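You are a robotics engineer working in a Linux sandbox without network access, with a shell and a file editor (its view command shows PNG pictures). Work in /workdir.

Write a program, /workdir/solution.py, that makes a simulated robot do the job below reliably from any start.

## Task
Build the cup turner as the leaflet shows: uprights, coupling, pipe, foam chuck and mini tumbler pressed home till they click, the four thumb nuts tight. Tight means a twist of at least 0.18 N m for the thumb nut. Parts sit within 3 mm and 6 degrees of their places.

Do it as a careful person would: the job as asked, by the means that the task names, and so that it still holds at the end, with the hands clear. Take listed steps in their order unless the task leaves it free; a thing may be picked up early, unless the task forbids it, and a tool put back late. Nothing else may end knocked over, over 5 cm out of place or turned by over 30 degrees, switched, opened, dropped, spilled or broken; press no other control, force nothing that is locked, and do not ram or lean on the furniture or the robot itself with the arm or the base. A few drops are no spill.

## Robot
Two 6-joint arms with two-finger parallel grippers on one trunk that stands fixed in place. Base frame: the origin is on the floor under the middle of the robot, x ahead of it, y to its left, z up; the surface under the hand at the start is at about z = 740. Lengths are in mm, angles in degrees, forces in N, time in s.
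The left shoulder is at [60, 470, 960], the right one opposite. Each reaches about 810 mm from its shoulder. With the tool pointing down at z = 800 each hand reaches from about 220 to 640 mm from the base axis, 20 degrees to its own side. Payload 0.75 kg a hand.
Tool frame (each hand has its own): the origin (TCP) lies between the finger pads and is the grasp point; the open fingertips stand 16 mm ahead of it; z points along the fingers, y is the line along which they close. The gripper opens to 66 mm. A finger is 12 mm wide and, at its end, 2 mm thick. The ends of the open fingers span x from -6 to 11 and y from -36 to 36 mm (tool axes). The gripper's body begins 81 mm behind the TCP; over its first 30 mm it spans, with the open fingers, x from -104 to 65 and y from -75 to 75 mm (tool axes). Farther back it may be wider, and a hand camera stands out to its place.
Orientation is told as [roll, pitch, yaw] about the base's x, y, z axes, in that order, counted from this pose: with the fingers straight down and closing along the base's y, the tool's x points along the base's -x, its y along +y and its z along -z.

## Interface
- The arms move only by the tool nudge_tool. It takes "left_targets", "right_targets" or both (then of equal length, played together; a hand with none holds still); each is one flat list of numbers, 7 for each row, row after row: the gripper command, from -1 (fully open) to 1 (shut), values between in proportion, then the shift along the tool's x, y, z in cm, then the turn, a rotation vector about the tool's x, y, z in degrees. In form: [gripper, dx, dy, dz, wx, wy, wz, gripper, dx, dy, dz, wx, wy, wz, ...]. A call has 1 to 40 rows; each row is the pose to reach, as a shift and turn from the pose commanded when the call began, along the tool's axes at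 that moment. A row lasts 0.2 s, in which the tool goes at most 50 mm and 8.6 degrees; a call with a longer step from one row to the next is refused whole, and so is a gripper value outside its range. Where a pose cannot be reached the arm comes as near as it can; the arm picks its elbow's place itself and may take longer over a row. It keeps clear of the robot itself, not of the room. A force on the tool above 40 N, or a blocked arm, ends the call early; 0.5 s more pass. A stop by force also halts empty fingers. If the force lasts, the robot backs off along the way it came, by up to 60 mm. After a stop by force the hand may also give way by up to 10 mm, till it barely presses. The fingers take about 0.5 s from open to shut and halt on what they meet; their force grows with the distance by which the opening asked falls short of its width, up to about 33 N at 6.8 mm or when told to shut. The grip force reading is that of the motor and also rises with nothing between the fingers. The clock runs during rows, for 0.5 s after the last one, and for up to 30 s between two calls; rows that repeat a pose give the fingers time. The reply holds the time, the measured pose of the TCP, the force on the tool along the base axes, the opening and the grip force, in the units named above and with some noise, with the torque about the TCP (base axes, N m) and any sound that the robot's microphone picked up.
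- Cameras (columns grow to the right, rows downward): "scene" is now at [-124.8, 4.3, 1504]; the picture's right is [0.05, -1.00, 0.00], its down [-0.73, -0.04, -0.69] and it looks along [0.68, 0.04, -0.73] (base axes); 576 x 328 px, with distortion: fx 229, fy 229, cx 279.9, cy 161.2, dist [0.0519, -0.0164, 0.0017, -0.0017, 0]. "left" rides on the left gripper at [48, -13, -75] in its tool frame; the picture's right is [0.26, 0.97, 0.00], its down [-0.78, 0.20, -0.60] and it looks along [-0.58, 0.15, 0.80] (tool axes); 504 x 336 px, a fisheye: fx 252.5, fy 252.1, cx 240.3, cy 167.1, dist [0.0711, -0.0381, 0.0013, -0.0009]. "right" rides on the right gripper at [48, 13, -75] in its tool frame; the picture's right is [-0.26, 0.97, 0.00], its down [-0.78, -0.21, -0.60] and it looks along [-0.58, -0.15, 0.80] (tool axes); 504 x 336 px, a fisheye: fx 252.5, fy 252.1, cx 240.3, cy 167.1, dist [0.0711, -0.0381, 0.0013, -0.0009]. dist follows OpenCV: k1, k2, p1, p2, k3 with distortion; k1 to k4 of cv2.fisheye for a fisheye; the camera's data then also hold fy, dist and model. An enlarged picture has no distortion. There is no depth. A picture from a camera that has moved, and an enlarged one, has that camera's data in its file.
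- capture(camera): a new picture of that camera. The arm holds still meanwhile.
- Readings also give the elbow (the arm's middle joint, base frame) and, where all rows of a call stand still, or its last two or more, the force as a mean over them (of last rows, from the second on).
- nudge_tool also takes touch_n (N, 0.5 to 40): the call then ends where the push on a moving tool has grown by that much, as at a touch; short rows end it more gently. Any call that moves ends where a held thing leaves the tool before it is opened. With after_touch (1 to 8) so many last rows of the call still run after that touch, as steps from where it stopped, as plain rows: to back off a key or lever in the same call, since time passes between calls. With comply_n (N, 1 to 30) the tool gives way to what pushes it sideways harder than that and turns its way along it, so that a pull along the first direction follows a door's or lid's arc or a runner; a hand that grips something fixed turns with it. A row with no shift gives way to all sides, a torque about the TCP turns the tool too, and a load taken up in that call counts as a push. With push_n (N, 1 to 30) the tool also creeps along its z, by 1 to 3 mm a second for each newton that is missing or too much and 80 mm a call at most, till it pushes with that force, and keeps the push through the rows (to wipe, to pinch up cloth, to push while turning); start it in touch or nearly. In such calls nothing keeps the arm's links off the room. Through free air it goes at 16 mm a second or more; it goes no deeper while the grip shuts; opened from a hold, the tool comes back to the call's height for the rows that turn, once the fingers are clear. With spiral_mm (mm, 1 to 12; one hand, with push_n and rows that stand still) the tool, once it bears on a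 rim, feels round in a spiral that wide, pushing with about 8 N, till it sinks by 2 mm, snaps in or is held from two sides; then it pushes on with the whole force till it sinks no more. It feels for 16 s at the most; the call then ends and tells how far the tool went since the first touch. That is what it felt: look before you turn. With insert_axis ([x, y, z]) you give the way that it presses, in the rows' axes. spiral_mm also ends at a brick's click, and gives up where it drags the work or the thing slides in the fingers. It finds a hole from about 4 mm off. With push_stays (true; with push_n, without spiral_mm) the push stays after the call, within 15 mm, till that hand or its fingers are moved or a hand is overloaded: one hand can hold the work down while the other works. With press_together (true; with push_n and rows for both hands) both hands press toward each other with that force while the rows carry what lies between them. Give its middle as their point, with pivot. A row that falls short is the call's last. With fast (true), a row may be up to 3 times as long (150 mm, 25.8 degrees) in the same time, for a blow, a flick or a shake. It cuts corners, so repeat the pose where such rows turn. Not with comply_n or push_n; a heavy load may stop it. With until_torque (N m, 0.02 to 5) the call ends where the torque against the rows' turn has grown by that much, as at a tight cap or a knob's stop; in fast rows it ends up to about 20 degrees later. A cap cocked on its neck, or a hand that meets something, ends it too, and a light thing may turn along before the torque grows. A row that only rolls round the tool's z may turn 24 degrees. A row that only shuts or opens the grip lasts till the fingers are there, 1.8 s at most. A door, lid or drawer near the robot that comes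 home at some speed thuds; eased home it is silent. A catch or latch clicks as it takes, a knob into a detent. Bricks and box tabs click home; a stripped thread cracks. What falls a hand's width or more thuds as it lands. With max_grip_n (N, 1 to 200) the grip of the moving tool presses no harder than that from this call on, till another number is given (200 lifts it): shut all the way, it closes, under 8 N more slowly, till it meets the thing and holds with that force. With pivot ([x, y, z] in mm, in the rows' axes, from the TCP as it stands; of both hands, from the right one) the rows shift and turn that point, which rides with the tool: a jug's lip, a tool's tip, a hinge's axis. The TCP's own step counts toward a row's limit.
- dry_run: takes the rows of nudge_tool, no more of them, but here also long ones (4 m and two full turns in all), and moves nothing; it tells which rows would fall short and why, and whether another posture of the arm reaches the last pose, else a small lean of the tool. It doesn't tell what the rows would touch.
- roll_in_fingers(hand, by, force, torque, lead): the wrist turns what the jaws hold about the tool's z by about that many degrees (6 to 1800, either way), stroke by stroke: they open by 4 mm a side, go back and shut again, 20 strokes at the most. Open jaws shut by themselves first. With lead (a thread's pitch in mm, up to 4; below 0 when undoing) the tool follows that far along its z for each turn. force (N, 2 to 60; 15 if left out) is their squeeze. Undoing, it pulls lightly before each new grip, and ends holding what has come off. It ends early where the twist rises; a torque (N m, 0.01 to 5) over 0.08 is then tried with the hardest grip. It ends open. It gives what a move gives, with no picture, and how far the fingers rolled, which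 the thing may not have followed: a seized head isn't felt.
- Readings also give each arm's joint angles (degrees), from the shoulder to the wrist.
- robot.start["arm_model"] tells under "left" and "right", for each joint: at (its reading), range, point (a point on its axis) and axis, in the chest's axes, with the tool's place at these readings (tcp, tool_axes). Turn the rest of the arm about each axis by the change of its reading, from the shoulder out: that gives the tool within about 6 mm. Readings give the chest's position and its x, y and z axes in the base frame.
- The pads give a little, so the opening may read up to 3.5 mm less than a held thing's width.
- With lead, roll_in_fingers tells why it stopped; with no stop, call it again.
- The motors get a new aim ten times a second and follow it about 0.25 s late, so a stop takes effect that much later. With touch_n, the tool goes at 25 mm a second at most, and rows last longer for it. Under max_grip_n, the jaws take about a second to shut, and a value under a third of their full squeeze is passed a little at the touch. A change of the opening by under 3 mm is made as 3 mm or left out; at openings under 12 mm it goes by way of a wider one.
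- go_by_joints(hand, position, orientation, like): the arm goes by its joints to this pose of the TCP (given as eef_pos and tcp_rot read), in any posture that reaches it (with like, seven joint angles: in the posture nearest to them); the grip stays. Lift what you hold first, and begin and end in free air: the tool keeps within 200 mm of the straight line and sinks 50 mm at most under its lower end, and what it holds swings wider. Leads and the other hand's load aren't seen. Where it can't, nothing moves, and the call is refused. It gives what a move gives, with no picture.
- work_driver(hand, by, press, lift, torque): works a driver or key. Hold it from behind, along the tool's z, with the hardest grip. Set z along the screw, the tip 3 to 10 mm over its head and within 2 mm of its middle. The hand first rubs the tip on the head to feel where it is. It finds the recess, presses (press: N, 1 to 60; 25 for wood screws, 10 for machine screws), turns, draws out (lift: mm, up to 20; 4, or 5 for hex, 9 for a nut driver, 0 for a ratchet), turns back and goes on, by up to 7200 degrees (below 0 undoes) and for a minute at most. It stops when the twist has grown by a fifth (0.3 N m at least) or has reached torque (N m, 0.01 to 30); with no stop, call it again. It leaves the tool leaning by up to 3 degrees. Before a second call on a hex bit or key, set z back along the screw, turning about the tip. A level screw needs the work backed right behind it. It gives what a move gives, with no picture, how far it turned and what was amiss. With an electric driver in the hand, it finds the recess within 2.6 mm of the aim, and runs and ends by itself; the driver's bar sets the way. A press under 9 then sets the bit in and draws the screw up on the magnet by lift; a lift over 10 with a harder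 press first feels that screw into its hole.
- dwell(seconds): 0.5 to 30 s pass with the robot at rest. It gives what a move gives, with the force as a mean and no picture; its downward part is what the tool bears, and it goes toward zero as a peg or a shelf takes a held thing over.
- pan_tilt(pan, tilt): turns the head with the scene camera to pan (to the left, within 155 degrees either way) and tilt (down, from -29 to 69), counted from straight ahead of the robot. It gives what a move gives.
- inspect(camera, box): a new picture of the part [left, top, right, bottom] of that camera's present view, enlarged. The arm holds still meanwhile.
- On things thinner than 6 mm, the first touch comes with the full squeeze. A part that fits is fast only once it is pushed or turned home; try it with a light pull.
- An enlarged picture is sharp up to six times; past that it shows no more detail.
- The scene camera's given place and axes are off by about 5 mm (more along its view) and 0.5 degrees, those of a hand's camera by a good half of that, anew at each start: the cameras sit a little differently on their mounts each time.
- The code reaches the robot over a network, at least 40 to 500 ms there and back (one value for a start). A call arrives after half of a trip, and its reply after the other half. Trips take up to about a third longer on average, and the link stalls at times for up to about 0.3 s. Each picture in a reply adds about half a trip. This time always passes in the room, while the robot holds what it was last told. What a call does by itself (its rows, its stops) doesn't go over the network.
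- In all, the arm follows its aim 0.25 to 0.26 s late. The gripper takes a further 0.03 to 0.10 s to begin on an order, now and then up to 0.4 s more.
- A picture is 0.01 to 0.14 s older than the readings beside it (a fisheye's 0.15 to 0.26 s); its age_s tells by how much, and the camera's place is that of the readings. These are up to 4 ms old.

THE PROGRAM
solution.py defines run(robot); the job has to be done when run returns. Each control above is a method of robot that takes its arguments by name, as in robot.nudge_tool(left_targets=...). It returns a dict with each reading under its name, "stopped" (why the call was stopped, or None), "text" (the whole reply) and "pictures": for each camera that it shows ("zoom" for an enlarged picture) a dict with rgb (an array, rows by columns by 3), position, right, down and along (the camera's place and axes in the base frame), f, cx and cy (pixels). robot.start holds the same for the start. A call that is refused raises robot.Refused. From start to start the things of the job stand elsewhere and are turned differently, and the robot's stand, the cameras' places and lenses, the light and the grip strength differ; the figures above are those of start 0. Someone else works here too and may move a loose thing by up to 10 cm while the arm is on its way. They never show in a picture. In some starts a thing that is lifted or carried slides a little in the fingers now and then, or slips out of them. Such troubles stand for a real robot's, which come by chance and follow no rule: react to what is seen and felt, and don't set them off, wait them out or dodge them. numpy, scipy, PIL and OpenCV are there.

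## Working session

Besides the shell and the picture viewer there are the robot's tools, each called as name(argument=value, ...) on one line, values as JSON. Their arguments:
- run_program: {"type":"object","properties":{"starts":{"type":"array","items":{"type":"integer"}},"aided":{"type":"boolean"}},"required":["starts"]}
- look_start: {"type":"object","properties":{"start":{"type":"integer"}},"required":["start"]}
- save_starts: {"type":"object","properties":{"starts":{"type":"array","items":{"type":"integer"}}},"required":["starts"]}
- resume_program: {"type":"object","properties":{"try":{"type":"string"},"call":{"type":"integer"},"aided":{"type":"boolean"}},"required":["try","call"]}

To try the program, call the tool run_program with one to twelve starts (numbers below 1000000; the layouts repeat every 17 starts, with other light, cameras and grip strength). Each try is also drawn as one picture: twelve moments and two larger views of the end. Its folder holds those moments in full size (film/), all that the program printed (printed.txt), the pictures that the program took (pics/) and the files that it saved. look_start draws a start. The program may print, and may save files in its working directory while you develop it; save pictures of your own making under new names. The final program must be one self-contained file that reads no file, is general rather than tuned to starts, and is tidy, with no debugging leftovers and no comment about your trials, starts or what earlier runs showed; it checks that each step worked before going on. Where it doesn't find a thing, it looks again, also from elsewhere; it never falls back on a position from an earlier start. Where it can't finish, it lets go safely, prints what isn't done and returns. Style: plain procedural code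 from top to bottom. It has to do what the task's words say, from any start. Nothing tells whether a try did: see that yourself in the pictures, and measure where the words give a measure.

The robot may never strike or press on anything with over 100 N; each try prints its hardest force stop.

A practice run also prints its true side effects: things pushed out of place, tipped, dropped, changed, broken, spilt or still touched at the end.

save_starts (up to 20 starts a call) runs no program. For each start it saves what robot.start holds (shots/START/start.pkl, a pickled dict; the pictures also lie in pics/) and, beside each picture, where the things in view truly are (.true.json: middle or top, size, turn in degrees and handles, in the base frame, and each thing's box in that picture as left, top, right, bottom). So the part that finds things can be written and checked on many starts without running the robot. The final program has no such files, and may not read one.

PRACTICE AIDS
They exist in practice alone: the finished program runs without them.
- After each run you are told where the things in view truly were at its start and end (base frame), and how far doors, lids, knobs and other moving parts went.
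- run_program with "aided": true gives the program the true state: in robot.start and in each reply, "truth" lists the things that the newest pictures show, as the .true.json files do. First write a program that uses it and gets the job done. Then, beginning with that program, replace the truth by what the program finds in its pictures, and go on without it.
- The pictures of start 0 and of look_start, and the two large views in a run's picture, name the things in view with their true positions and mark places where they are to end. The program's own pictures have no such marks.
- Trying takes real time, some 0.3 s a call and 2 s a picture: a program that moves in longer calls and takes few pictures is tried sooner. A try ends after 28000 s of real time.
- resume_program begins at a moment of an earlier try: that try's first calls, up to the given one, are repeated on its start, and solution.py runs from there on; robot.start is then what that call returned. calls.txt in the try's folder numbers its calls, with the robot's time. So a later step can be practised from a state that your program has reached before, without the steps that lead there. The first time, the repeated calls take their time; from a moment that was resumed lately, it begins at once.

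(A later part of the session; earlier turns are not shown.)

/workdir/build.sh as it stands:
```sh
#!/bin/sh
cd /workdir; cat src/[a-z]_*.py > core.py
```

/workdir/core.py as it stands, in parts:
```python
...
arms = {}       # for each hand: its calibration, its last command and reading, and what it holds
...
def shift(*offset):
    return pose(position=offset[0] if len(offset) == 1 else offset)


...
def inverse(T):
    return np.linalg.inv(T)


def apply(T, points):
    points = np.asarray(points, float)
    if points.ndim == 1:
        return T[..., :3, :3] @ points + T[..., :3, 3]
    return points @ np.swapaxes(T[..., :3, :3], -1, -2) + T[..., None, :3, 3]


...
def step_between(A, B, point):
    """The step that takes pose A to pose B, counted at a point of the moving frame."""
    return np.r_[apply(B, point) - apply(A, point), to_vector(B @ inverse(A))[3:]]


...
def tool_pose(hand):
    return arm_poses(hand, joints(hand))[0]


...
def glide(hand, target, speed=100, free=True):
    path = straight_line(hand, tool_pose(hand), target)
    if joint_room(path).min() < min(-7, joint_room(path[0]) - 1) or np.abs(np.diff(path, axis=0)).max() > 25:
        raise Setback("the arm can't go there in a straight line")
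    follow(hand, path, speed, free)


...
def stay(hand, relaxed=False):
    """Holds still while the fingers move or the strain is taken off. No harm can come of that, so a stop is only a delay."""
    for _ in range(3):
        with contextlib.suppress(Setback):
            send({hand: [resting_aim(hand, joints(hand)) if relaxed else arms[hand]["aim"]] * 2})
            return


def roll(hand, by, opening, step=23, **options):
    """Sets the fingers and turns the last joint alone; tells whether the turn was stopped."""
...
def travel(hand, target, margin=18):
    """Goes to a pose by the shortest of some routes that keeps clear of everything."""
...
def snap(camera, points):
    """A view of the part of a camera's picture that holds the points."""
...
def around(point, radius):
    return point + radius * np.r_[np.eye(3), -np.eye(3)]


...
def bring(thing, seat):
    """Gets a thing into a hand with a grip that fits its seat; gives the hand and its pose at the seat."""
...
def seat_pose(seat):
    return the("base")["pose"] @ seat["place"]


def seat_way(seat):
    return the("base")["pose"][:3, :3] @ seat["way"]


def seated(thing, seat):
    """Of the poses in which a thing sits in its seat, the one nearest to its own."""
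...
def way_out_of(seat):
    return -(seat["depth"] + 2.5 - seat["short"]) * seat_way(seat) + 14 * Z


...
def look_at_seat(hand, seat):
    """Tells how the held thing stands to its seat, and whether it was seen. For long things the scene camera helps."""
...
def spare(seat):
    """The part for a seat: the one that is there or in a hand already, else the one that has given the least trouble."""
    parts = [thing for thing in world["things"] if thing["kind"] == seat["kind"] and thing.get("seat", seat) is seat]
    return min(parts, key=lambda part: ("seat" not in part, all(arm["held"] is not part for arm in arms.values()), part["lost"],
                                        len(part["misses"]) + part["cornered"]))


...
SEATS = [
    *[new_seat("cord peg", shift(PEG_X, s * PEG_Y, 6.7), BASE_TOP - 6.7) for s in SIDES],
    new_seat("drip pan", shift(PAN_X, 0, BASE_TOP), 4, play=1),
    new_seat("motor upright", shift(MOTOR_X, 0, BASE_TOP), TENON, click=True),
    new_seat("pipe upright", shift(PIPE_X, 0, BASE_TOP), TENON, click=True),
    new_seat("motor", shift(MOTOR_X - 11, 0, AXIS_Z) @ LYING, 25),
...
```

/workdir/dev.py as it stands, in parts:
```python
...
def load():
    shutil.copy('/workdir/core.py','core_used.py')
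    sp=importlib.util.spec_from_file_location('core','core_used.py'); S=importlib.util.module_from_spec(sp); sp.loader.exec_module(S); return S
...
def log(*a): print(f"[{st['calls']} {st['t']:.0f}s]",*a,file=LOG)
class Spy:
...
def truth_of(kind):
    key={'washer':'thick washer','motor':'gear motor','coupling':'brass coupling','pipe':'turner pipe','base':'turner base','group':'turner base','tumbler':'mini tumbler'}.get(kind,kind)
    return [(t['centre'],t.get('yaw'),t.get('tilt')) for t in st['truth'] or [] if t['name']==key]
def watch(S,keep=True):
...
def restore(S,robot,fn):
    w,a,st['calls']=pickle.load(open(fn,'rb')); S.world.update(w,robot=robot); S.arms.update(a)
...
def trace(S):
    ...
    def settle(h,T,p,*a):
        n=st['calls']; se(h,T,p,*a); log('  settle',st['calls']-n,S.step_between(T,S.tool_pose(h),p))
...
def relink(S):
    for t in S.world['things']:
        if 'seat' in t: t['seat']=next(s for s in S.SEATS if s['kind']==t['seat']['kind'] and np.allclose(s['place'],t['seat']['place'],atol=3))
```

```bash
cd /workdir && cat solution.py; cat runs/038_start43/log.txt | cut -c1-200 | head -70; awk '/=== SEAT 16/,/=== SEAT 17/' runs/037_start43/log.txt | cut -c1-200 | head -50
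```

```text
import sys; sys.path.insert(0,'/workdir'); import dev, numpy as np
from dev import log, st
def run(robot):
    S=dev.load(); dev.watch(S); dev.trace(S); robot=dev.Spy(robot)
    dev.restore(S,robot,'/workdir/runs/037_start43/state_16.pkl'); dev.relink(S)
    Z=S.Z
    def tell(tag,h):
        S.snap(h,S.around(S.tool_pose(h)[:3,3],60))
        log('EXP',tag,'tcp',S.tool_pose(h)[:3,3],'F',S.arms[h]['force'],'w',S.arms[h]['opening'],'tw %.2f'%S.arms[h]['twist'],[t for t in dev.truth_of('thumb nut') if t[0][2]>860 and t[0][1]<110],dev.truth_of('pipe upright'))
    seat=S.SEATS[16]; th=S.spare(seat)
    hand,tool=S.bring(th,{"pose": S.shift(-seat["short"]*S.seat_way(seat))@S.seat_pose(seat),"way out":S.way_out_of(seat)})
    S.travel(hand,S.shift(S.way_out_of(seat))@tool); S.look_at_seat(hand,seat); tell('before',hand)
    goal=S.seated(th,seat)@S.inverse(th['in hand']); lead=S.apply(S.inverse(goal),S.seat_pose(seat)[:3,3])
    def go(tag,dx,dy,dz):
        T=S.shift(dx,dy,dz)@goal
        try:
            S.glide(hand,T,40,False); S.glide(hand,T,40,False); tell('%s %s'%(tag,(dx,dy,dz)),hand); S.stay(hand,True)
        except S.Setback as e: log('EXP',tag,e)
    go('aside',9,0,28); go('aside',9,0,17); go('aside',5,0,17); go('aside',3,0,17);go('aside',1.5,0,17); go('in',0,0,17)
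    go('in',0,0,12); go('in',0,0,28); go('in',0,0,22); go('in',0,0,17)
    for n in range(9):
        S.roll(hand,-60*((S.arms[hand]['read'][5]+165)//60),41)
        r=S.roll(hand,150-S.arms[hand]['read'][5],0,until_torque=0.1); tell('stroke %d %s'%(n,r),hand)
        if r: break
[562 0s] PLAN thumb nut right w 31  here tcp [ 309.7 -263.3  765.3] z [0.12, -0.0, -0.99] x [0.96, -0.24, 0.12] 9.1s
[565 1148s]   #1 thumb nut right sc 0.57 su 3 [-2.8 -0.7  2.5 -0.1  2.8 -1.4] TRUE ([312.0, -269.0, 753.0], 60.0, 63) [ 314.9 -265.6  753.6] 0.4s
[565 1148s]   #2 search thumb nut right sc 0.58 su 0 ov 0.83 [ 314.9 -265.6  753.6] up [0.01, -0.9, 0.44] 5.9s
[567 1157s]   settle 2 [ 0.4  0.5  0.2 -0.   0.1  0.2]
[569 1160s]   settle 1 [ 0.5  0.3 -0.6  0.  -0.  -0.1]
[570 1161s]   shut tcp [ 307.7 -262.9  767.5] F [ 0.1  0.2 -0. ] M [-0.06, 0.06, -0.01] w 30.0 g 33.0
[571 1163s] PLAN thumb nut right w 31  stop tcp [ 284.9 -148.   766.9] z [-0.05, 0.09, -0.99] x [0.5, -0.86, -0.11] 9.6s
[573 1176s]   #3 thumb nut right sc 0.52 su 1 [0.1 0.4 0.4 0.1 0.1 0.3] TRUE ([285.0, -156.0, 777.0], 12.0, 53) [ 287.4 -152.1  777.4] 0.2s
[573 1176s]   #4 thumb nut right sc 0.52 su 1 [0.1 0.3 0.5 0.  0.1 0.3] TRUE ([285.0, -156.0, 777.0], 12.0, 53) [ 287.4 -152.1  777.4] 0.4s
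[573 1176s]   held seen True [-10.4  -0.2  15.8 155.6  -0.3  90. ]
[574 1178s]   settle 1 [-0.2  0.1 -0.4  0.   0.   0.1]
[577 1183s] PLAN thumb nut right w 31  here tcp [ 282.8 -144.8  766.7] z [0.08, -0.13, -0.99] x [0.49, -0.86, 0.16] 3.4s
[579 1188s]   #5 thumb nut right sc 0.09 su 6 [ 7.  -2.1  0.  -0.4 -0.7  0.7] TRUE ([290.0, -164.0, 748.0], 4.0, 0) [ 293.9 -154.1  752. ] 0.3s
[579 1188s]   #6 search thumb nut right sc 0.76 su 0 ov 0.23 [ 292.  -160.9  748.6] up [-0.0, -0.0, 1.0] 3.2s
[579 1188s] PLAN thumb nut right w 27  here tcp [ 289.3 -159.6  765.6] z [0.0, -0.0, -1.0] x [0.9, -0.43, 0.0] 1.8s
[581 1196s]   #7 thumb nut right sc 0.66 su 0 [-0.3 -0.2  0.4 -0.   0.  -0. ] TRUE ([290.0, -164.0, 748.0], 4.0, 0) [ 291.7 -161.1  749. ] 0.2s
[582 1199s]   settle 1 [-0.7  0.2 -0.8  0.1  0.   0. ]
[584 1202s]   settle 1 [-0.3  0.3  0.5  0.1  0.1 -0.1]
[585 1203s]   shut tcp [ 289.2 -159.8  766.5] F [-0.1 -0.1  0.1] M [0.04, -0.01, -0.02] w 25.8 g 32.9
[586 1205s] PLAN thumb nut right w 27  stop tcp [252.5 -59.6 785.7] z [0.0, 0.0, -1.0] x [-0.87, -0.5, -0.0] 2.1s
[588 1212s]   #8 thumb nut right sc 0.58 su 0 [ 0.1 -0.   0.2 -0.1  0.1  0.1] TRUE ([245.0, -65.0, 793.0], -120.0, 1) [247.7 -62.4 793.5] 0.2s
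[588 1212s]   #9 thumb nut right sc 0.58 su 0 [ 0.1 -0.   0.2 -0.1  0.1  0.1] TRUE ([245.0, -65.0, 793.0], -120.0, 1) [247.7 -62.4 793.5] 0.5s
[588 1212s]   held seen True [  1.7   2.5   0.3  -0.1   0.3 -60.1]
[589 1215s]   settle 1 [ 0.1  0.4 -0.2  0.1  0.  -0.2]
[592 1220s] PLAN thumb nut left w 27 firm here tcp [250.5 -61.  779.1] z [0.0, 0.0, -1.0] x [-0.87, -0.5, -0.0] 0.6s
[595 1228s]   #10 thumb nut left sc 0.68 su 6 [ 1.1  0.4 -2.7  0.7 -0.7  0.2] TRUE ([248.0, -64.0, 769.0], -120.0, 0) [251.7 -60.6 765.5] 0.5s
[596 1231s]   settle 1 [ 0.6  0.5 -1.3  0.1 -0.  -0.1]
[597 1232s]   settle 0 [ 0.3  0.4  0.4  0.2  0.1 -0.1]
[598 1234s]   shut tcp [252.3 -60.6 777.8] F [-1.   2.   0.1] M [0.11, 0.03, 0.0] w 25.9 g 32.7
[599 1236s] PLAN thumb nut left w 27 firm seat tcp [348.   49.5 891.4] z [0.01, 0.0, -1.0] x [-0.89, -0.46, -0.01] 0.7s
[601 1239s]   #11 base+ left sc 0.49 su 3 [-0.9 -0.5 -1.3  0.6 -0.2  0.1] 0.9s
[601 1239s]   #12 thumb nut left sc 0.70 su 1 [-0.1  0.1 -0.6 -0.  -0.2 -0. ] TRUE ([347.0, 47.0, 905.0], -123.0, 1) [348.1  48.7 903.8] 0.3s
[601 1239s]   held seen True [  0.5   0.2   0.9  -0.1  -0.2 120. ]
[602 1239s] EXP before tcp [348.5  48.7 915.7] F [ 0.9 -1.9  0.5] w 25.9 tw -0.00 [([347.0, 47.0, 905.0], -123.0, 1)] [([306.0, 50.0, 813.0], -93.0, 0)]
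[605 1244s] EXP aside (9, 0, 28) tcp [355.2  48.8 913.8] F [-2.1  3.6 -2.2] w 25.9 tw 0.01 [([353.0, 47.0, 903.0], -123.0, 1)] [([306.0, 50.0, 813.0], -93.0, 0)]
[609 1249s] EXP aside (9, 0, 17) tcp [356.4  47.7 903.7] F [ 4.  -4.8  1.6] w 25.9 tw -0.01 [([355.0, 46.0, 893.0], -123.0, 1)] [([306.0, 50.0, 813.0], -93.0, 0)]
[613 1253s] EXP aside (5, 0, 17) tcp [351.6  50.  902.9] F [-0.7  2.  -1.3] w 25.9 tw 0.02 [([350.0, 48.0, 892.0], -123.0, 1)] [([306.0, 50.0, 813.0], -93.0, 0)]
[617 1257s] EXP aside (3, 0, 17) tcp [351.4  49.3 904.1] F [ 2.2 -3.5  1.2] w 25.9 tw -0.01 [([350.0, 47.0, 893.0], -123.0, 1)] [([306.0, 50.0, 813.0], -93.0, 0)]
[621 1261s] EXP aside (1.5, 0, 17) tcp [349.7  49.3 902.3] F [ 0.6 -1.1 -0.4] w 25.9 tw 0.05 [([348.0, 47.0, 891.0], -123.0, 1)] [([306.0, 50.0, 813.0], -93.0, 0)]
[625 1265s] EXP in (0, 0, 17) tcp [347.8  49.1 901.5] F [ 0.7 -1.6  0. ] w 25.9 tw 0.01 [([346.0, 47.0, 891.0], -123.0, 1)] [([306.0, 50.0, 813.0], -93.0, 0)]
[629 1269s] EXP in (0, 0, 12) tcp [346.6  49.6 899. ] F [-0.6  1.3 -0.4] w 25.9 tw 0.02 [([345.0, 48.0, 888.0], -123.0, 1)] [([306.0, 50.0, 813.0], -93.0, 0)]
[633 1274s] EXP in (0, 0, 28) tcp [346.9  49.1 912.3] F [-1.7  3.  -1.5] w 25.9 tw -0.00 [([345.0, 47.0, 902.0], -123.0, 1)] [([306.0, 50.0, 813.0], -93.0, 0)]
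[637 1278s] EXP in (0, 0, 22) tcp [346.7  49.2 907.2] F [ 0.2  1.2 -0.9] w 25.9 tw 0.02 [([345.0, 47.0, 896.0], -123.0, 1)] [([306.0, 50.0, 813.0], -93.0, 0)]
[641 1282s] EXP in (0, 0, 17) tcp [347.   48.2 903.1] F [ 1.9 -1.4 -0.1] w 25.9 tw -0.01 [([345.0, 46.0, 892.0], -123.0, 1)] [([306.0, 50.0, 813.0], -93.0, 0)]
[644 1289s]   roll 289 False j5 149.0 dq -0.8 twist 0.00 w 0.0 [346.3  49.5 903.5]
[645 1289s] EXP stroke 0 False tcp [346.3  49.5 903.5] F [-1.7  1.3 -0.7] w 0.0 tw 0.00 [([346.0, 48.0, 880.0], -127.0, 0)] [([306.0, 50.0, 813.0], -93.0, 0)]
[647 1297s]   roll 300 False j5 148.9 dq -0.7 twist 0.01 w 0.0 [345.6  49.1 903.8]
[648 1297s] EXP stroke 1 False tcp [345.6  49.1 903.8] F [-2.2  2.8 -2. ] w 0.0 tw 0.01 [([346.0, 48.0, 880.0], -127.0, 0)] [([306.0, 50.0, 813.0], -93.0, 0)]
[650 1305s]   roll 300 False j5 148.9 dq -0.8 twist -0.00 w 0.0 [346.   47.8 905. ]
[651 1305s] EXP stroke 2 False tcp [346.   47.8 905. ] F [ 0.2  0.3 -0.3] w 0.0 tw -0.00 [([346.0, 48.0, 880.0], -127.0, 0)] [([306.0, 50.0, 813.0], -93.0, 0)]
[653 1314s]   roll 300 False j5 148.5 dq -1.0 twist -0.02 w 0.0 [346.6  48.  905.7]
[654 1314s] EXP stroke 3 False tcp [346.6  48.  905.7] F [-0.3  1.9 -0.8] w 0.0 tw -0.02 [([346.0, 48.0, 880.0], -127.0, 0)] [([306.0, 50.0, 813.0], -93.0, 0)]
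[656 1322s]   roll 300 False j5 148.8 dq -0.8 twist 0.00 w 0.0 [345.8  48.4 906.1]
[657 1322s] EXP stroke 4 False tcp [345.8  48.4 906.1] F [0.1 1.6 0.3] w 0.0 tw 0.00 [([346.0, 48.0, 880.0], -127.0, 0)] [([306.0, 50.0, 813.0], -93.0, 0)]
[659 1330s]   roll 300 False j5 149.3 dq -0.8 twist 0.01 w 0.0 [345.7  48.4 905.7]
[660 1330s] EXP stroke 5 False tcp [345.7  48.4 905.7] F [-3.   3.  -0.4] w 0.0 tw 0.01 [([346.0, 48.0, 880.0], -127.0, 0)] [([306.0, 50.0, 813.0], -93.0, 0)]
[662 1338s]   roll 299 False j5 148.6 dq -0.7 twist 0.03 w 0.0 [345.7  48.3 905.9]
[663 1338s] EXP stroke 6 False tcp [345.7  48.3 905.9] F [ 0.  -1.3  2.1] w 0.0 tw 0.03 [([346.0, 48.0, 880.0], -127.0, 0)] [([306.0, 50.0, 813.0], -93.0, 0)]
[665 1346s]   roll 300 False j5 148.7 dq -0.8 twist -0.01 w 0.0 [346.4  47.5 905.9]
[666 1346s] EXP stroke 7 False tcp [346.4  47.5 905.9] F [-0.9  1.6 -2.1] w 0.0 tw -0.01 [([346.0, 48.0, 880.0], -127.0, 0)] [([306.0, 50.0, 813.0], -93.0, 0)]
[668 1354s]   roll 300 False j5 148.9 dq -1.0 twist 0.01 w 0.0 [346.8  48.1 905.9]
[669 1354s] EXP stroke 8 False tcp [346.8  48.1 905.9] F [ 0.6 -0.6  0.6] w 0.0 tw 0.01 [([346.0, 48.0, 880.0], -127.0, 0)] [([306.0, 50.0, 813.0], -93.0, 0)]
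[562 1127s] === SEAT 16 thumb nut
[562 1127s] station [308.1  44.  740.1] base [308.1  44.  740.1] -93
[562 1127s] PLAN thumb nut right w 31  here tcp [ 315.5 -264.7  766. ] z [0.12, -0.0, -0.99] x [-0.96, 0.24, -0.12] 10.8s
[565 1146s]   #258 thumb nut right sc 0.67 su 4 [-2.  -1.1  2.7 -0.4  3.1 -1.1] TRUE ([312.0, -269.0, 753.0], 60.0, 63) [ 315.7 -266.   753.8] 0.6s
[565 1146s]   #259 search thumb nut right sc 0.67 su 0 ov 0.67 [ 315.8 -266.   753.7] up [0.0, -0.89, 0.45] 7.3s
[566 1156s]   settle 1 [ 1.   0.4  1.4  0.3 -0.2 -0.1]
[569 1160s]   settle 2 [ 0.3  0.2 -0.9 -0.1  0.2 -0.1]
[570 1161s]   shut tcp [ 314.8 -265.4  767.7] F [ 0.   0.8 -0.2] M [-0.05, 0.01, 0.05] w 30.0 g 32.5
[571 1163s] PLAN thumb nut right w 31  stop tcp [ 286.5 -150.9  766. ] z [0.05, -0.09, -0.99] x [0.5, -0.86, 0.11] 11.3s
[573 1180s]   #260 thumb nut right sc 0.68 su 0 [-0.   0.2  0.6  0.2 -0.1 -0. ] TRUE ([285.0, -156.0, 776.0], -169.0, 54) [ 286.9 -153.3  776.8] 0.2s
[573 1180s]   held seen True [  12.9   -0.1   20.6 -155.9   -0.2   89.7]
[574 1182s]   settle 1 [0.6 1.5 0.  0.  0.1 0.1]
[577 1187s] PLAN thumb nut right w 27  here tcp [ 295.1 -157.3  766. ] z [-0.41, 0.01, -0.91] x [-0.16, 0.98, 0.08] 3.4s
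[579 1197s]   #261 thumb nut right sc 0.09 su 6 [-3.3  6.2 -0.  -1.3  0.1 -0.8] TRUE ([280.0, -146.0, 748.0], -176.0, 0) [ 284.3 -145.3  752. ] 0.4s
[579 1197s]   #262 search thumb nut right sc 0.75 su 0 ov 0.76 [ 281.7 -143.7  748.6] up [-0.0, -0.01, 1.0] 5.4s
[579 1197s] PLAN thumb nut right w 27  here tcp [ 281.9 -146.5  765.6] z [0.0, -0.01, -1.0] x [-0.07, 1.0, -0.01] 2.6s
[581 1208s]   #263 thumb nut right sc 0.77 su 0 [ 0.4 -0.5  0.  -0.1 -0.2 -0. ] TRUE ([280.0, -146.0, 748.0], -176.0, 0) [ 282.2 -144.1  748.7] 0.3s
[583 1212s]   settle 2 [-0.7 -0.3 -0.2  0.2  0.1  0.1]
[584 1213s]   settle 0 [-0.2 -0.2  0.1  0.   0.  -0. ]
[585 1215s]   shut tcp [ 282.8 -146.6  765.8] F [ 0.5  0.7 -0.1] M [-0.14, 0.11, -0.02] w 25.8 g 33.1
[586 1216s] PLAN thumb nut right w 27  stop tcp [253.  -61.1 787.2] z [-0.0, -0.0, -1.0] x [-1.0, 0.0, 0.0] 2.5s
[588 1223s]   #264 thumb nut right sc 0.67 su 0 [-0.1 -0.1  0.4  0.  -0.   0.1] TRUE ([248.0, -64.0, 795.0], -90.0, 1) [250.7 -61.5 795.5] 0.4s
[588 1223s]   held seen True [ 1.8 -2.7 -0.3 -0.  -0.  59.9]
[589 1226s]   settle 1 [-1.   0.3 -0.4 -0.1  0.1  0.1]
[592 1231s] PLAN thumb nut left w 27 firm here tcp [250.  -60.4 781.2] z [0.0, 0.0, -1.0] x [-1.0, -0.0, -0.0] 0.6s
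[595 1239s]   #265 thumb nut left sc 0.45 su 4 [ 0.4 -0.1 -2.1  1.1 -1.1  0.2] TRUE ([247.0, -63.0, 769.0], -90.0, 0) [250.4 -60.5 768.1] 0.4s
[595 1239s]   #266 search thumb nut left sc 0.60 su 2 ov 0.29 [251.  -60.3 765.5] up [0.02, 0.02, 1.0] 5.8s
[596 1247s]   settle 1 [-0.3  0.2 -1.6  0.2 -0.  -0. ]
[597 1249s]   settle 0 [-0.6  0.3  0.1  0.1  0.2 -0.1]
[598 1250s]   shut tcp [250.8 -61.5 776.8] F [ 0.5 -1.2 -0.1] M [0.1, 0.07, -0.01] w 25.9 g 33.0
[599 1252s] PLAN thumb nut left w 27 firm seat tcp [348.   49.7 891.9] z [-0.0, -0.0, -1.0] x [-0.89, -0.46, 0.0] 0.6s
[601 1256s]   #267 base+ left sc 0.51 su 1 [-1.  -0.5 -1.1  0.1 -0.2 -0.2] 0.8s
[601 1256s]   #268 thumb nut left sc 0.71 su 1 [ 0.2  0.3  0.4 -0.  -0.  -0. ] TRUE ([349.0, 47.0, 906.0], -64.0, 1) [350.   49.3 905.1] 0.3s
[601 1256s]   held seen True [-0.9  0.2 -0.3  0.  -0.2  0. ]
[610 1269s]   settle 9 [ 0.5  0.3  3.  -0.1  0.1  0.1]
[611 1269s]   #269 base+ left sc 0.57 su 2 [-0.2 -0.6  0.5  0.5 -0.   0.2] 0.7s
[611 1269s]   #270 thumb nut left sc 0.70 su 1 [ 0.   0.   0.1  0.9 -0.7 -0.1] TRUE ([346.0, 47.0, 894.0], -64.0, 0) [347.7  49.5 893.5] 0.2s
[611 1269s]   held seen True [-0.8  0.1 -0.4 -0.4 -1.2  0.2]
[617 1278s]   settle 6 [ 0.6  0.6  1.4 -0.4 -0.1  0.1]
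[618 1278s]   #271 base+ left sc 0.57 su 3 [ 0.6 -0.8 -2.2  0.2 -0.3 -0.1] 0.6s
[618 1278s]   #272 thumb nut left sc 0.69 su 1 [ 0.   0.   0.3  0.8 -0.6  0.2] TRUE ([347.0, 47.0, 894.0], -63.0, 0) [348.2  49.1 893.6] 0.3s
[618 1278s]   held seen True [-0.6  0.  -0.7 -0.9 -2.1 -0. ]
[627 1291s]   settle 9 [ 0.7 -0.2  3.8  0.6  0.2 -0. ]
[628 1291s]   #273 base+ left sc 0.60 su 4 [ 0.2 -0.9 -2.7  0.2 -0.3 -0. ] 0.5s
[628 1291s]   #274 thumb nut left sc 0.68 su 0 [ 0.   0.1  0.3  0.3 -0.7  0.3] TRUE ([347.0, 46.0, 894.0], -63.0, 0) [348.7  48.5 893.4] 0.2s
[628 1291s]   held seen True [-0.5  0.1 -0.9 -0.9 -2.8 -0.3]
[629 1294s]   >> nudge_tool None ['heard: pop']
[630 1295s] PRINT Setback: something is in the hand's way.
[632 1297s] station [309.   42.7 740.1] base [309.   42.7 740.1] -93
[632 1297s] PLAN thumb nut left w 27 firm seat tcp [348.9  48.2 890.9] z [-0.04, -0.04, -1.0] x [-0.89, -0.45, 0.05] 0.9s
```

```bash
cd /workdir && cat > solution.py <<'F'
import sys; sys.path.insert(0,'/workdir'); import dev, numpy as np
from dev import log, st
def run(robot):
    S=dev.load(); dev.watch(S); dev.trace(S); robot=dev.Spy(robot)
    dev.restore(S,robot,'/workdir/runs/037_start43/state_16.pkl'); dev.relink(S)
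    Z=S.Z
    def tell(tag,h):
        S.snap(h,S.around(S.tool_pose(h)[:3,3],60))
        t=[t for t in dev.truth_of('thumb nut') if t[0][2]>860 and t[0][1]<110]
        log('EXP',tag,'tcp',S.tool_pose(h)[:3,3],'F',S.arms[h]['force'],'w',S.arms[h]['opening'],'tw %.2f'%S.arms[h]['twist'],t,dev.truth_of('pipe upright'))
        return t[0][0][2] if t else 0
    seat=S.SEATS[16]; th=S.spare(seat)
    hand,tool=S.bring(th,{"pose": S.shift(-seat["short"]*S.seat_way(seat))@S.seat_pose(seat),"way out":S.way_out_of(seat)})
    S.travel(hand,S.shift(S.way_out_of(seat))@tool); S.look_at_seat(hand,seat); tell('before',hand)
    def aim():
        goal=S.seated(th,seat)@S.inverse(th['in hand']); return goal,S.apply(S.inverse(goal),S.seat_pose(seat)[:3,3])
    def go(tag,dx,dy,dz,fine=False):
        goal,lead=aim(); T=S.shift(dx,dy,dz)@goal
        try:
            if fine: S.settle(hand,T,lead,-Z,0.4,1.5)
            else: S.glide(hand,T,30,False)
            z=tell('%s %s miss %s'%(tag,(dx,dy,dz),S.step_between(T,S.tool_pose(hand),lead)),hand); S.stay(hand,True); return z
        except S.Setback as e: log('EXP',tag,e); return 0
    def free():
        S.roll(hand,-50,0); tell('rolled back',hand); go('lift',0,0,28)
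    for n in range(3):
        go('centre',0,0,27,True); S.look_at_seat(hand,seat); go('centre',0,0,27,True)
        z=go('down',0,0,15)
        if z>=893:
            z=go('down again',0,0,15)
            if z>=893: log('EXP BLOCKED'); free(); S.roll(hand,50,0); break
    for n in range(2):
        go('aside',6,0,27); go('aside',6,0,16); go('in',0,0,16); go('in',0,0,16,True); go('down',0,0,11)
        for dz in (18,19.5,21,23):
            go('up',0,0,dz,True); z=go('down',0,0,13)
            if z>=893: log('EXP BLOCKED'); free(); S.roll(hand,50,0); break
F
./build.sh
```

```text
(no output)
```

resume_program(try="037_start43", call=562, aided=true)

```text
start 43: the program ran to its end; ended at 1400 s after 173 calls; force stops 0; side effects: kit nut is still touched; picture: runs/039_start43/film.png
truly, at the start (base frame, mm): turner base middle [481.0, 89.0, 753.0], turned -15.0 degrees; motor clamp middle [428.0, 477.0, 764.0], turned -29.0 degrees; thick washer middle [323.0, 441.0, 760.0], turned 90.0 degrees; thick washer middle [323.0, 387.0, 760.0], turned 90.0 degrees; pipe clamp middle [415.0, 368.0, 760.0], turned -90.0 degrees; thick washer middle [323.0, 333.0, 760.0], turned 90.0 degrees; thick washer middle [323.0, 279.0, 760.0], turned 90.0 degrees; gear motor middle [535.0, 291.0, 777.0], turned 179.0 degrees; drip pan middle [424.0, -253.0, 758.0], turned -94.0 degrees; cord peg middle [416.0, -359.0, 786.0], turned 86.0 degrees; cord peg middle [414.0, -394.0, 786.0], turned 86.0 degrees; motor upright middle [535.0, 440.0, 823.0], turned -90.0 degrees; thumb nut middle [317.0, -182.0, 751.0], turned -63.0 degrees; thumb nut middle [313.0, -269.0, 753.0], turned 61.0 degrees; pipe upright middle [535.0, 368.0, 816.0], turned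 -90.0 degrees; thumb nut middle [303.0, -352.0, 754.0], turned -15.0 degrees
truly, at the end (base frame, mm): turner base middle [306.0, 42.0, 753.0], turned -93.0 degrees; motor clamp middle [312.0, 167.0, 859.0], turned -93.0 degrees; thick washer middle [274.0, 169.0, 879.0], turned 68.0 degrees; pipe clamp middle [307.0, 49.0, 852.0], turned -94.0 degrees; thick washer middle [347.0, 48.0, 865.0], turned 103.0 degrees; thick washer middle [266.0, 52.0, 865.0], turned 102.0 degrees; gear motor middle [312.0, 156.0, 840.0], turned -2.0 degrees; drip pan middle [301.0, -44.0, 770.0], turned -93.0 degrees; cord peg middle [357.0, 105.0, 781.0], turned 162.0 degrees; cord peg middle [262.0, 111.0, 781.0], turned -137.0 degrees; motor upright middle [313.0, 167.0, 820.0], turned -93.0 degrees; thumb nut middle [317.0, -182.0, 751.0], turned -63.0 degrees; thumb nut middle [347.0, 46.0, 887.0], turned -122.0 degrees; pipe upright middle [306.0, 50.0, 813.0], turned -93.0 degrees; thumb nut middle [273.0, 169.0, 888.0], turned -153.0 degrees; thumb nut middle [353.0, 164.0, 888.0], turned 31.0 degrees
```

```bash
cd /workdir; grep -E "EXP|>>|roll" runs/039_start43/log.txt | cut -c1-240
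```

```text
[605 1256s] EXP before tcp [346.8  48.6 916.3] F [ 1.4 -1.  -0.1] w 25.9 tw -0.00 [([345.0, 47.0, 906.0], -123.0, 1)] [([306.0, 50.0, 813.0], -93.0, 0)]
[611 1265s] EXP centre (0, 0, 27) miss [ 0.2 -0.2 -0.3 -0.  -0.4 -0.1] tcp [347.9  48.9 911.4] F [ 2.3 -4.   0.9] w 25.9 tw -0.02 [([346.0, 47.0, 901.0], -123.0, 0)] [([306.0, 50.0, 813.0], -93.0, 0)]
[614 1266s] EXP centre (0, 0, 27) miss [ 0.1  0.1 -0.7  0.1 -0.4 -0. ] tcp [347.9  49.  911.3] F [ 3.2 -3.5 -0.2] w 25.9 tw -0.02 [([346.0, 47.0, 901.0], -123.0, 0)] [([306.0, 50.0, 813.0], -93.0, 0)]
[617 1271s] EXP down (0, 0, 15) miss [ 0.3  0.8  4.8 -0.2  0.  -0.2] tcp [348.2  49.8 904.8] F [-3.   3.5  3.1] w 25.9 tw -0.02 [([346.0, 48.0, 894.0], -123.0, 0)] [([306.0, 50.0, 813.0], -93.0, 0)]
[620 1274s] EXP down again (0, 0, 15) miss [ 0.4  0.7  4.8 -0.2 -0.1  0. ] tcp [348.2  49.7 904.8] F [-0.7 -0.6  6.3] w 25.9 tw 0.01 [([346.0, 48.0, 894.0], -123.0, 0)] [([306.0, 50.0, 813.0], -93.0, 0)]
[621 1276s] EXP BLOCKED
[622 1277s]   roll -50 False j5 -128.4 dq 0.5 twist 0.02 w 25.9 [347.8  50.  905. ]
[623 1277s] EXP rolled back tcp [347.8  50.  905. ] F [-1.7  0.3 -1.2] w 25.9 tw 0.02 [([346.0, 47.0, 895.0], -73.0, 1)] [([306.0, 50.0, 813.0], -93.0, 0)]
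[625 1279s] EXP lift (0, 0, 28) miss [ 0.3 -0.1  2.1 -0.1 -0.1  0.4] tcp [348.   49.3 915.1] F [ 2.6 -3.9  1.6] w 25.9 tw 0.00 [([347.0, 47.0, 905.0], -73.0, 0)] [([306.0, 50.0, 813.0], -93.0, 0)]
[627 1282s]   roll 50 False j5 -79.7 dq -0.8 twist 0.01 w 25.9 [348.1  49.1 915.3]
[629 1284s] EXP aside (6, 0, 27) miss [-0.3  0.4  0.7  0.1  0.1 -0.1] tcp [353.6  49.3 912.7] F [-0.6  0.5 -0.6] w 25.9 tw 0.02 [([352.0, 47.0, 902.0], -123.0, 0)] [([306.0, 50.0, 813.0], -93.0, 0)]
[632 1287s] EXP aside (6, 0, 16) miss [-0.4  1.6 -1.7  0.4  0.2  0. ] tcp [353.5  50.4 899.3] F [-1.5  4.5 -1.8] w 25.9 tw 0.01 [([352.0, 49.0, 889.0], -123.0, 1)] [([306.0, 50.0, 813.0], -93.0, 0)]
[635 1290s] EXP in (0, 0, 16) miss [ 0.6 -0.5  0.3  0.1  0.2  0. ] tcp [348.5  48.4 901.3] F [ 2.  -2.8 -0.4] w 25.9 tw -0.02 [([347.0, 46.0, 891.0], -123.0, 0)] [([306.0, 50.0, 813.0], -93.0, 0)]
[643 1300s] EXP in (0, 0, 16) miss [-0.4  0.2 -0.5  0.3  0.5  0. ] tcp [347.6  49.1 900.5] F [ 1.2 -0.1 -1.2] w 25.9 tw 0.03 [([346.0, 47.0, 890.0], -123.0, 1)] [([306.0, 50.0, 813.0], -93.0, 0)]
[646 1302s] EXP down (0, 0, 11) miss [-0.  -0.1  1.9 -0.  -0.   0.1] tcp [347.9  48.9 897.9] F [ 2.  -1.9  1.1] w 25.9 tw 0.01 [([346.0, 47.0, 887.0], -122.0, 0)] [([306.0, 50.0, 813.0], -93.0, 0)]
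[653 1311s] EXP up (0, 0, 18) miss [-0.4 -0.1 -0.3 -0.3 -0.  -0. ] tcp [347.4  48.9 902.7] F [ 1.  -2.1 -0.2] w 25.9 tw -0.01 [([346.0, 47.0, 892.0], -123.0, 0)] [([306.0, 50.0, 813.0], -93.0, 0)]
[656 1314s] EXP down (0, 0, 13) miss [ 1.   1.   0.3  0.1 -0.2 -0.1] tcp [348.8  49.9 898.3] F [-2.4  2.9 -1.3] w 25.9 tw 0.04 [([347.0, 48.0, 888.0], -123.0, 0)] [([306.0, 50.0, 813.0], -93.0, 0)]
[660 1318s] EXP up (0, 0, 19.5) miss [-0.1  0.4  0.6 -0.1  0.1 -0. ] tcp [347.8  49.4 905.1] F [-2.   3.  -1.5] w 25.9 tw -0.02 [([346.0, 47.0, 895.0], -123.0, 0)] [([306.0, 50.0, 813.0], -93.0, 0)]
[663 1321s] EXP down (0, 0, 13) miss [ 0.3  1.3  0.2  0.  -0.1  0. ] tcp [348.1  50.3 898.2] F [-2.   2.6 -0.3] w 25.9 tw 0.01 [([346.0, 48.0, 888.0], -123.0, 0)] [([306.0, 50.0, 813.0], -93.0, 0)]
[670 1329s] EXP up (0, 0, 21) miss [ 0.1  0.5 -0.3 -0.1 -0.2  0.1] tcp [347.9  49.5 905.7] F [-1.8  2.2 -1.9] w 25.9 tw 0.01 [([346.0, 48.0, 895.0], -123.0, 0)] [([306.0, 50.0, 813.0], -93.0, 0)]
[673 1332s] EXP down (0, 0, 13) miss [-0.6  0.7 -0.7 -0.1  0.1  0. ] tcp [347.3  49.7 897.3] F [ 0.4 -0.7  0.7] w 25.9 tw 0.00 [([346.0, 48.0, 887.0], -123.0, 0)] [([306.0, 50.0, 813.0], -93.0, 0)]
[676 1335s] EXP up (0, 0, 23) miss [ 0.1 -0.2  0.2 -0.  -0.   0.3] tcp [348.   48.8 908.2] F [-2.  4. -2.] w 25.9 tw -0.03 [([346.0, 47.0, 898.0], -122.0, 0)] [([306.0, 50.0, 813.0], -93.0, 0)]
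[679 1338s] EXP down (0, 0, 13) miss [-0.2  0.   0.1 -0.  -0.   0. ] tcp [347.7  49.  898.1] F [-0.2 -0.6 -2.1] w 25.9 tw 0.04 [([346.0, 47.0, 888.0], -122.0, 0)] [([306.0, 50.0, 813.0], -93.0, 0)]
[682 1342s] EXP aside (6, 0, 27) miss [ 0.8 -0.7 -0.8  0.   0.  -0.2] tcp [354.6  48.2 911.2] F [ 0.  -0.9 -0.5] w 25.9 tw 0.03 [([353.0, 46.0, 900.0], -122.0, 0)] [([306.0, 50.0, 813.0], -93.0, 0)]
[685 1345s] EXP aside (6, 0, 16) miss [-0.8  1.9 -2.3  0.5  0.3  0. ] tcp [353.2  50.7 898.7] F [-1.7  2.5 -1.3] w 25.9 tw -0.00 [([352.0, 49.0, 888.0], -122.0, 1)] [([306.0, 50.0, 813.0], -93.0, 0)]
[688 1348s] EXP in (0, 0, 16) miss [-0.4  0.2  0.2 -0.   0.2  0.1] tcp [347.5  49.2 901.2] F [ 2.  -3.   0.9] w 25.9 tw 0.00 [([346.0, 47.0, 890.0], -122.0, 0)] [([306.0, 50.0, 813.0], -93.0, 0)]
[690 1349s] EXP in (0, 0, 16) miss [-0.3  0.2  0.3 -0.   0.2  0. ] tcp [347.6  49.2 901.3] F [-1.4  1.  -1.7] w 25.9 tw -0.02 [([346.0, 47.0, 891.0], -122.0, 0)] [([306.0, 50.0, 813.0], -93.0, 0)]
[693 1352s] EXP down (0, 0, 11) miss [ 0.3 -0.1  0.8  0.  -0.1  0.1] tcp [348.2  48.9 896.8] F [-2.   2.2  0.2] w 25.9 tw -0.03 [([347.0, 47.0, 886.0], -122.0, 0)] [([306.0, 50.0, 813.0], -93.0, 0)]
[704 1365s] EXP up (0, 0, 18) miss [0.2 1.  1.6 0.4 0.1 0.1] tcp [348.1  49.8 904.6] F [-0.4  1.2 -0.4] w 25.9 tw 0.03 [([347.0, 47.0, 894.0], -122.0, 0)] [([306.0, 50.0, 813.0], -93.0, 0)]
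[707 1368s] EXP down (0, 0, 13) miss [-0.8  0.7 -1.   0.1  0.2  0. ] tcp [347.2  49.7 897. ] F [-0.2  2.5 -1.5] w 25.9 tw -0.01 [([346.0, 48.0, 886.0], -122.0, 0)] [([306.0, 50.0, 813.0], -93.0, 0)]
[711 1372s] EXP up (0, 0, 19.5) miss [ 0.2 -0.3 -0.6 -0.1 -0.1 -0. ] tcp [348.   48.7 903.9] F [ 0.6  0.4 -0.3] w 25.9 tw 0.01 [([346.0, 47.0, 893.0], -122.0, 0)] [([306.0, 50.0, 813.0], -93.0, 0)]
[714 1376s] EXP down (0, 0, 13) miss [ 0.3 -0.6 -1.   0.   0.1  0. ] tcp [348.2  48.4 897. ] F [-0.3 -0.2 -0.8] w 25.9 tw -0.03 [([346.0, 47.0, 887.0], -122.0, 0)] [([306.0, 50.0, 813.0], -93.0, 0)]
[720 1382s] EXP up (0, 0, 21) miss [ 0.2 -0.1 -0.7 -0.4 -0.2 -0. ] tcp [348.   49.  905.3] F [-0.6 -0.1 -1.3] w 25.9 tw -0.00 [([347.0, 47.0, 895.0], -122.0, 0)] [([306.0, 50.0, 813.0], -93.0, 0)]
[723 1386s] EXP down (0, 0, 13) miss [ 1.1 -0.2 -0.4 -0.  -0.   0. ] tcp [349.   48.8 897.6] F [ 1.5 -2.6  0.2] w 25.9 tw 0.01 [([347.0, 47.0, 887.0], -122.0, 0)] [([306.0, 50.0, 813.0], -93.0, 0)]
[731 1395s] EXP up (0, 0, 23) miss [-0.4  0.   1.2  0.1  0.2  0.3] tcp [347.6  49.  909.2] F [-2.3  4.4 -1.6] w 25.9 tw -0.00 [([346.0, 47.0, 899.0], -122.0, 0)] [([306.0, 50.0, 813.0], -93.0, 0)]
[734 1398s] EXP down (0, 0, 13) miss [ 0.2 -0.3 -0.6 -0.1 -0.1  0. ] tcp [348.1  48.7 897.4] F [-1.1  2.7 -0.7] w 25.9 tw 0.01 [([346.0, 47.0, 887.0], -122.0, 0)] [([306.0, 50.0, 813.0], -93.0, 0)]
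```

```bash
cd /workdir && ls runs/037_start41 | head -40; sed -n 718,728p runs/037_start41/calls.txt | cut -c1-300; grep -h "roll 300 True\|roll 29. True\|roll 301 True" -A3 runs/03[5-7]*/log.txt | cut -c1-110 | head -120
```

```text
__pycache__
calls.txt
core_used.py
film
film.png
log.txt
ov
pics
printed.txt
solution.py
state_0.pkl
state_1.pkl
state_10.pkl
state_11.pkl
state_12.pkl
state_13.pkl
state_14.pkl
state_15.pkl
state_16.pkl
state_17.pkl
state_18.pkl
state_19.pkl
state_2.pkl
state_20.pkl
state_3.pkl
state_4.pkl
state_5.pkl
state_6.pkl
state_7.pkl
state_8.pkl
state_9.pkl
718 1451.2 s nudge_tool
719 1455.3 s nudge_tool
720 1459.1 s nudge_tool
721 1463.0 s nudge_tool
722 1467.0 s nudge_tool
723 1470.8 s nudge_tool
724 1472.6 s nudge_tool
725 1474.1 s nudge_tool
726 1475.7 s nudge_tool
727 1477.2 s nudge_tool
728 1478.7 s nudge_tool
[337 678s]   roll 300 True j5 37.2 dq 0.0 twist 0.13 w 25.9 [357.2 166.3 907.8]
[338 680s]   roll 10 False j5 45.0 dq -2.2 twist -0.25 w 25.9 [357.  166.7 907.6]
[339 681s]   roll 8 False j5 52.8 dq -2.4 twist -0.27 w 25.9 [357.3 166.7 907.5]
[340 682s]   roll 6 False j5 58.0 dq -2.7 twist -0.34 w 25.9 [357.6 166.6 907.4]
--
[448 936s]   roll 300 True j5 0.4 dq 0.0 twist 0.12 w 25.9 [279.2 169.9 908.6]
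[449 938s]   roll 10 False j5 8.1 dq -2.3 twist -0.20 w 25.9 [278.9 170.  908.2]
[450 939s]   roll 10 False j5 17.7 dq -2.7 twist -0.31 w 25.9 [278.9 170.  908.2]
[451 941s]   roll 4 False j5 21.6 dq -2.8 twist -0.40 w 25.9 [278.5 170.  908. ]
--
[708 1477s]   roll 300 True j5 -15.6 dq 0.0 twist 0.12 w 25.9 [350.2  49.1 892.1]
[709 1479s]   roll 10 False j5 -7.4 dq -1.8 twist -0.21 w 25.9 [349.4  49.  892.1]
[710 1481s]   roll 10 False j5 1.9 dq -2.5 twist -0.30 w 25.9 [349.4  49.  892.1]
[711 1482s]   roll 4 False j5 5.7 dq -2.7 twist -0.34 w 25.9 [349.4  49.  892.1]
--
[446 968s]   roll 300 True j5 118.8 dq 0.0 twist 0.08 w 25.9 [469.4 139.8 905.2]
[447 969s]   roll 10 False j5 125.3 dq -3.5 twist -0.29 w 25.9 [469.4 140.  904.9]
[448 971s]   roll 4 False j5 129.2 dq -3.6 twist -0.26 w 25.9 [469.4 140.  904.9]
[449 972s]   roll 7 False j5 136.0 dq -4.2 twist -0.36 w 25.9 [469.3 140.  904.9]
--
[579 1291s]   roll 300 True j5 -62.8 dq 0.0 twist 0.14 w 26.3 [388.2 148.  905.8]
[580 1293s]   roll 10 False j5 -54.8 dq -2.0 twist -0.27 w 26.3 [387.8 148.3 905.4]
[581 1294s]   roll 6 False j5 -49.4 dq -2.1 twist -0.30 w 26.3 [387.8 148.3 905.3]
[582 1296s]   roll 4 False j5 -45.7 dq -2.4 twist -0.33 w 26.3 [387.8 148.3 905.3]
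--
[1010 2220s]   roll 301 True j5 51.7 dq 0.0 twist 0.17 w 26.3 [ 481.4 -180.2  890.8]
[1011 2222s]   roll 10 False j5 59.0 dq -2.7 twist -0.31 w 26.3 [ 481.4 -180.1  890.7]
[1012 2224s]   roll 4 False j5 63.2 dq -2.5 twist -0.23 w 26.3 [ 481.3 -180.2  890.7]
[1013 2225s]   roll 10 False j5 71.1 dq -4.2 twist -0.67 w 27.0 [ 480.5 -179.6  890.9]
--
[1049 2328s]   roll 300 True j5 122.1 dq 0.0 twist 0.18 w 26.3 [ 402.3 -181.3  891.8]
[1050 2330s]   roll 10 False j5 129.0 dq -3.1 twist -0.28 w 25.9 [ 402.5 -181.3  891.8]
[1051 2332s]   roll 5 False j5 133.0 dq -4.1 twist -0.57 w 26.3 [ 402.5 -181.3  891.7]
[1054 2335s]   #436 base+ right sc 0.36 su 4 [ 1.1 -1.1  0.5  0.1 -0.1 -1.4] 0.6s
--
[616 1124s]   roll 300 True j5 -66.3 dq 0.0 twist 0.19 w 26.1 [394.6 156.2 907.8]
[617 1125s]   roll 10 False j5 -58.8 dq -2.5 twist -0.25 w 26.1 [394.7 156.2 907.7]
[618 1127s]   roll 8 False j5 -50.9 dq -3.0 twist -0.37 w 26.1 [394.6 156.4 907.7]
[621 1130s]   #216 base+ left sc 0.52 su 1 [-0.3 -0.2  0.8  0.3 -0.   0.3] 0.5s
--
[744 1422s]   roll 300 True j5 -73.8 dq 0.0 twist 0.15 w 26.1 [314.  158.4 907.5]
[745 1424s]   roll 10 False j5 -65.8 dq -2.0 twist -0.26 w 26.1 [313.7 158.4 907.1]
[746 1425s]   roll 7 False j5 -59.0 dq -2.3 twist -0.26 w 26.1 [313.5 158.5 907. ]
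[747 1426s]   roll 7 False j5 -52.8 dq -2.8 twist -0.38 w 26.1 [313.4 158.6 907. ]
--
[1494 2724s]   roll 300 True j5 51.8 dq 0.0 twist 0.12 w 26.1 [387.2  37.5 892.6]
[1495 2726s]   roll 10 False j5 59.8 dq -2.0 twist -0.23 w 26.1 [387.9  37.9 892.4]
[1496 2728s]   roll 10 False j5 69.2 dq -2.5 twist -0.27 w 26.1 [386.9  37.4 892.4]
[1497 2729s]   roll 6 False j5 75.1 dq -3.0 twist -0.39 w 26.1 [386.8  37.1 892.2]
--
[1671 3094s]   roll 300 True j5 85.1 dq 0.0 twist 0.14 w 26.1 [305.2  36.1 892.2]
[1672 3096s]   roll 10 False j5 91.5 dq -3.6 twist -0.25 w 26.1 [305.   36.1 892.3]
[1673 3098s]   roll 8 False j5 99.4 dq -3.6 twist -0.36 w 26.1 [304.8  36.3 892.3]
[1676 3101s]   #482 base+ right sc 0.50 su 2 [ 0.1 -0.4  1.4  0.1  0.5  0.3] 0.4s
--
[334 568s]   roll 300 True j5 -7.7 dq 0.0 twist 0.15 w 25.9 [339.8 183.5 906.9]
[335 569s]   roll 10 False j5 0.3 dq -2.0 twist -0.22 w 25.9 [339.9 183.6 907. ]
[336 571s]   roll 10 False j5 9.9 dq -2.4 twist -0.33 w 25.9 [339.8 183.5 906.9]
[339 574s]   #187 base+ left sc 0.36 su 1 [1.3 0.1 0.  0.2 0.1 0. ] 0.7s
--
[454 836s]   roll 300 True j5 -16.3 dq 0.0 twist 0.17 w 26.1 [258.8 183.8 905.4]
[455 837s]   roll 10 False j5 -8.8 dq -2.5 twist -0.25 w 26.1 [258.7 183.9 905.2]
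[456 839s]   roll 8 False j5 -0.6 dq -2.8 twist -0.34 w 26.1 [258.7 183.9 905.2]
[459 842s]   #234 base+ left sc 0.38 su 1 [-0.7  0.2 -0.1  0.4 -0.1  0.3] 0.5s
--
[743 1438s]   roll 300 True j5 -68.0 dq 0.0 twist 0.13 w 25.9 [331.   67.4 893.5]
[744 1440s]   roll 10 False j5 -61.1 dq -3.1 twist -0.28 w 25.9 [331.1  67.4 893.3]
[745 1441s]   roll 5 False j5 -55.8 dq -3.3 twist -0.30 w 25.9 [330.2  67.  893.5]
[746 1442s]   roll 4 False j5 -52.2 dq -3.6 twist -0.35 w 25.9 [329.8  66.8 893.2]
--
[394 666s]   roll 300 True j5 -20.4 dq 0.0 twist 0.12 w 26.1 [343.9 136.4 906.3]
[395 667s]   roll 10 False j5 -11.7 dq -1.3 twist -0.21 w 26.1 [344.8 136.9 906.1]
[396 668s]   roll 10 False j5 -2.3 dq -1.9 twist -0.22 w 26.1 [345.2 137.6 905.8]
[397 670s]   roll 10 False j5 7.7 dq -1.9 twist -0.36 w 26.1 [345.8 138.3 905.8]
--
[540 978s]   roll 300 True j5 7.3 dq 0.0 twist 0.15 w 26.1 [272.7 136.1 902.6]
[541 979s]   roll 10 False j5 15.3 dq -2.1 twist -0.25 w 26.1 [273.  136.3 902.6]
[542 981s]   roll 8 False j5 23.3 dq -2.5 twist -0.34 w 26.1 [274.2 137.  902.5]
[545 984s]   #262 base+ left sc 0.46 su 3 [ 1.6  0.6 -1.2  0.1 -0.4 -0.5] 0.5s
--
[377 645s]   roll 300 True j5 0.8 dq -0.0 twist 0.12 w 25.9 [395.4  85.8 904.6]
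[378 646s]   roll 10 False j5 8.2 dq -2.6 twist -0.21 w 25.9 [395.8  86.  904.4]
[379 648s]   roll 10 False j5 17.8 dq -3.1 twist -0.32 w 25.9 [396.1  86.2 904.2]
[380 649s]   roll 4 False j5 21.7 dq -3.1 twist -0.38 w 25.9 [396.3  86.3 904.1]
--
[513 934s]   roll 300 True j5 44.0 dq 0.0 twist 0.21 w 26.2 [317.7  86.2 903.8]
[514 935s]   roll 10 False j5 51.8 dq -2.2 twist -0.30 w 26.2 [317.7  86.2 903.7]
[515 936s]   roll 4 False j5 55.7 dq -2.4 twist -0.31 w 26.2 [317.7  86.2 903.7]
[516 938s]   roll 4 False j5 59.5 dq -2.5 twist -0.37 w 26.2 [317.7  86.2 903.7]
--
[780 1448s]   roll 300 True j5 109.4 dq 0.0 twist 0.14 w 25.9 [394.9 -30.9 892.5]
[781 1450s]   roll 10 False j5 117.3 dq -2.1 twist -0.25 w 25.9 [394.6 -31.1 892.6]
[782 1451s]   roll 8 False j5 125.0 dq -2.5 twist -0.33 w 25.9 [394.6 -31.2 892.6]
[785 1454s]   #360 base+ right sc 0.50 su 2 [ 2.4 -1.   0.8  0.2  0.1 -0. ] 0.5s
--
[859 1624s]   roll 301 True j5 -86.7 dq 0.0 twist 0.07 w 26.2 [311.9 -26.3 893.5]
[860 1625s]   roll 10 False j5 -78.5 dq -1.8 twist -0.16 w 26.2 [311.9 -26.9 893.5]
[861 1627s]   roll 10 False j5 -68.6 dq -1.9 twist -0.24 w 26.2 [311.2 -27.5 893.5]
[862 1628s]   roll 9 False j5 -60.1 dq -2.1 twist -0.31 w 26.2 [310.7 -27.8 893.5]
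--
[449 903s]   roll 300 True j5 -64.6 dq 0.0 twist 0.14 w 26.1 [459.7 138.9 905.9]
[450 905s]   roll 10 False j5 -56.9 dq -2.3 twist -0.23 w 26.1 [460.1 138.9 905.7]
[451 906s]   roll 10 False j5 -47.6 dq -2.7 twist -0.32 w 26.1 [460.7 138.9 905.6]
[452 908s]   roll 4 False j5 -43.7 dq -2.7 twist -0.42 w 26.1 [460.6 138.9 905.6]
--
[524 1092s]   roll 300 True j5 114.4 dq 0.0 twist 0.13 w 26.1 [383.4 141.3 903.7]
[525 1093s]   roll 10 False j5 121.8 dq -2.5 twist -0.20 w 26.1 [383.2 141.3 903.5]
[526 1095s]   roll 10 False j5 131.6 dq -2.7 twist -0.35 w 26.1 [383.  141.  903.3]
[529 1098s]   #229 base+ left sc 0.45 su 3 [-1.8 -1.5 -1.5  0.3 -0.   0. ] 0.7s
--
[724 1473s]   roll 300 True j5 -111.7 dq 0.0 twist 0.04 w 24.2 [461.9 -59.9 879.9]
[725 1474s]   roll 10 False j5 -103.1 dq -1.5 twist -0.14 w 24.2 [460.5 -60.5 879.2]
[726 1476s]   roll 10 False j5 -93.7 dq -2.0 twist -0.23 w 24.2 [459.  -58.7 880. ]
[727 1477s]   roll 10 False j5 -84.0 dq -2.1 twist -0.23 w 25.0 [459.  -60.8 879. ]
--
[815 1708s]   roll 300 True j5 -21.7 dq 0.0 twist 0.15 w 26.1 [374.5 -54.  893.2]
[816 1710s]   roll 10 False j5 -13.8 dq -2.1 twist -0.19 w 26.1 [373.6 -53.7 892.7]
[817 1711s]   roll 10 False j5 -4.3 dq -2.6 twist -0.30 w 26.1 [373.1 -53.4 892.7]
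[818 1712s]   roll 4 False j5 -0.3 dq -2.6 twist -0.34 w 26.1 [372.9 -53.3 892.6]
--
```

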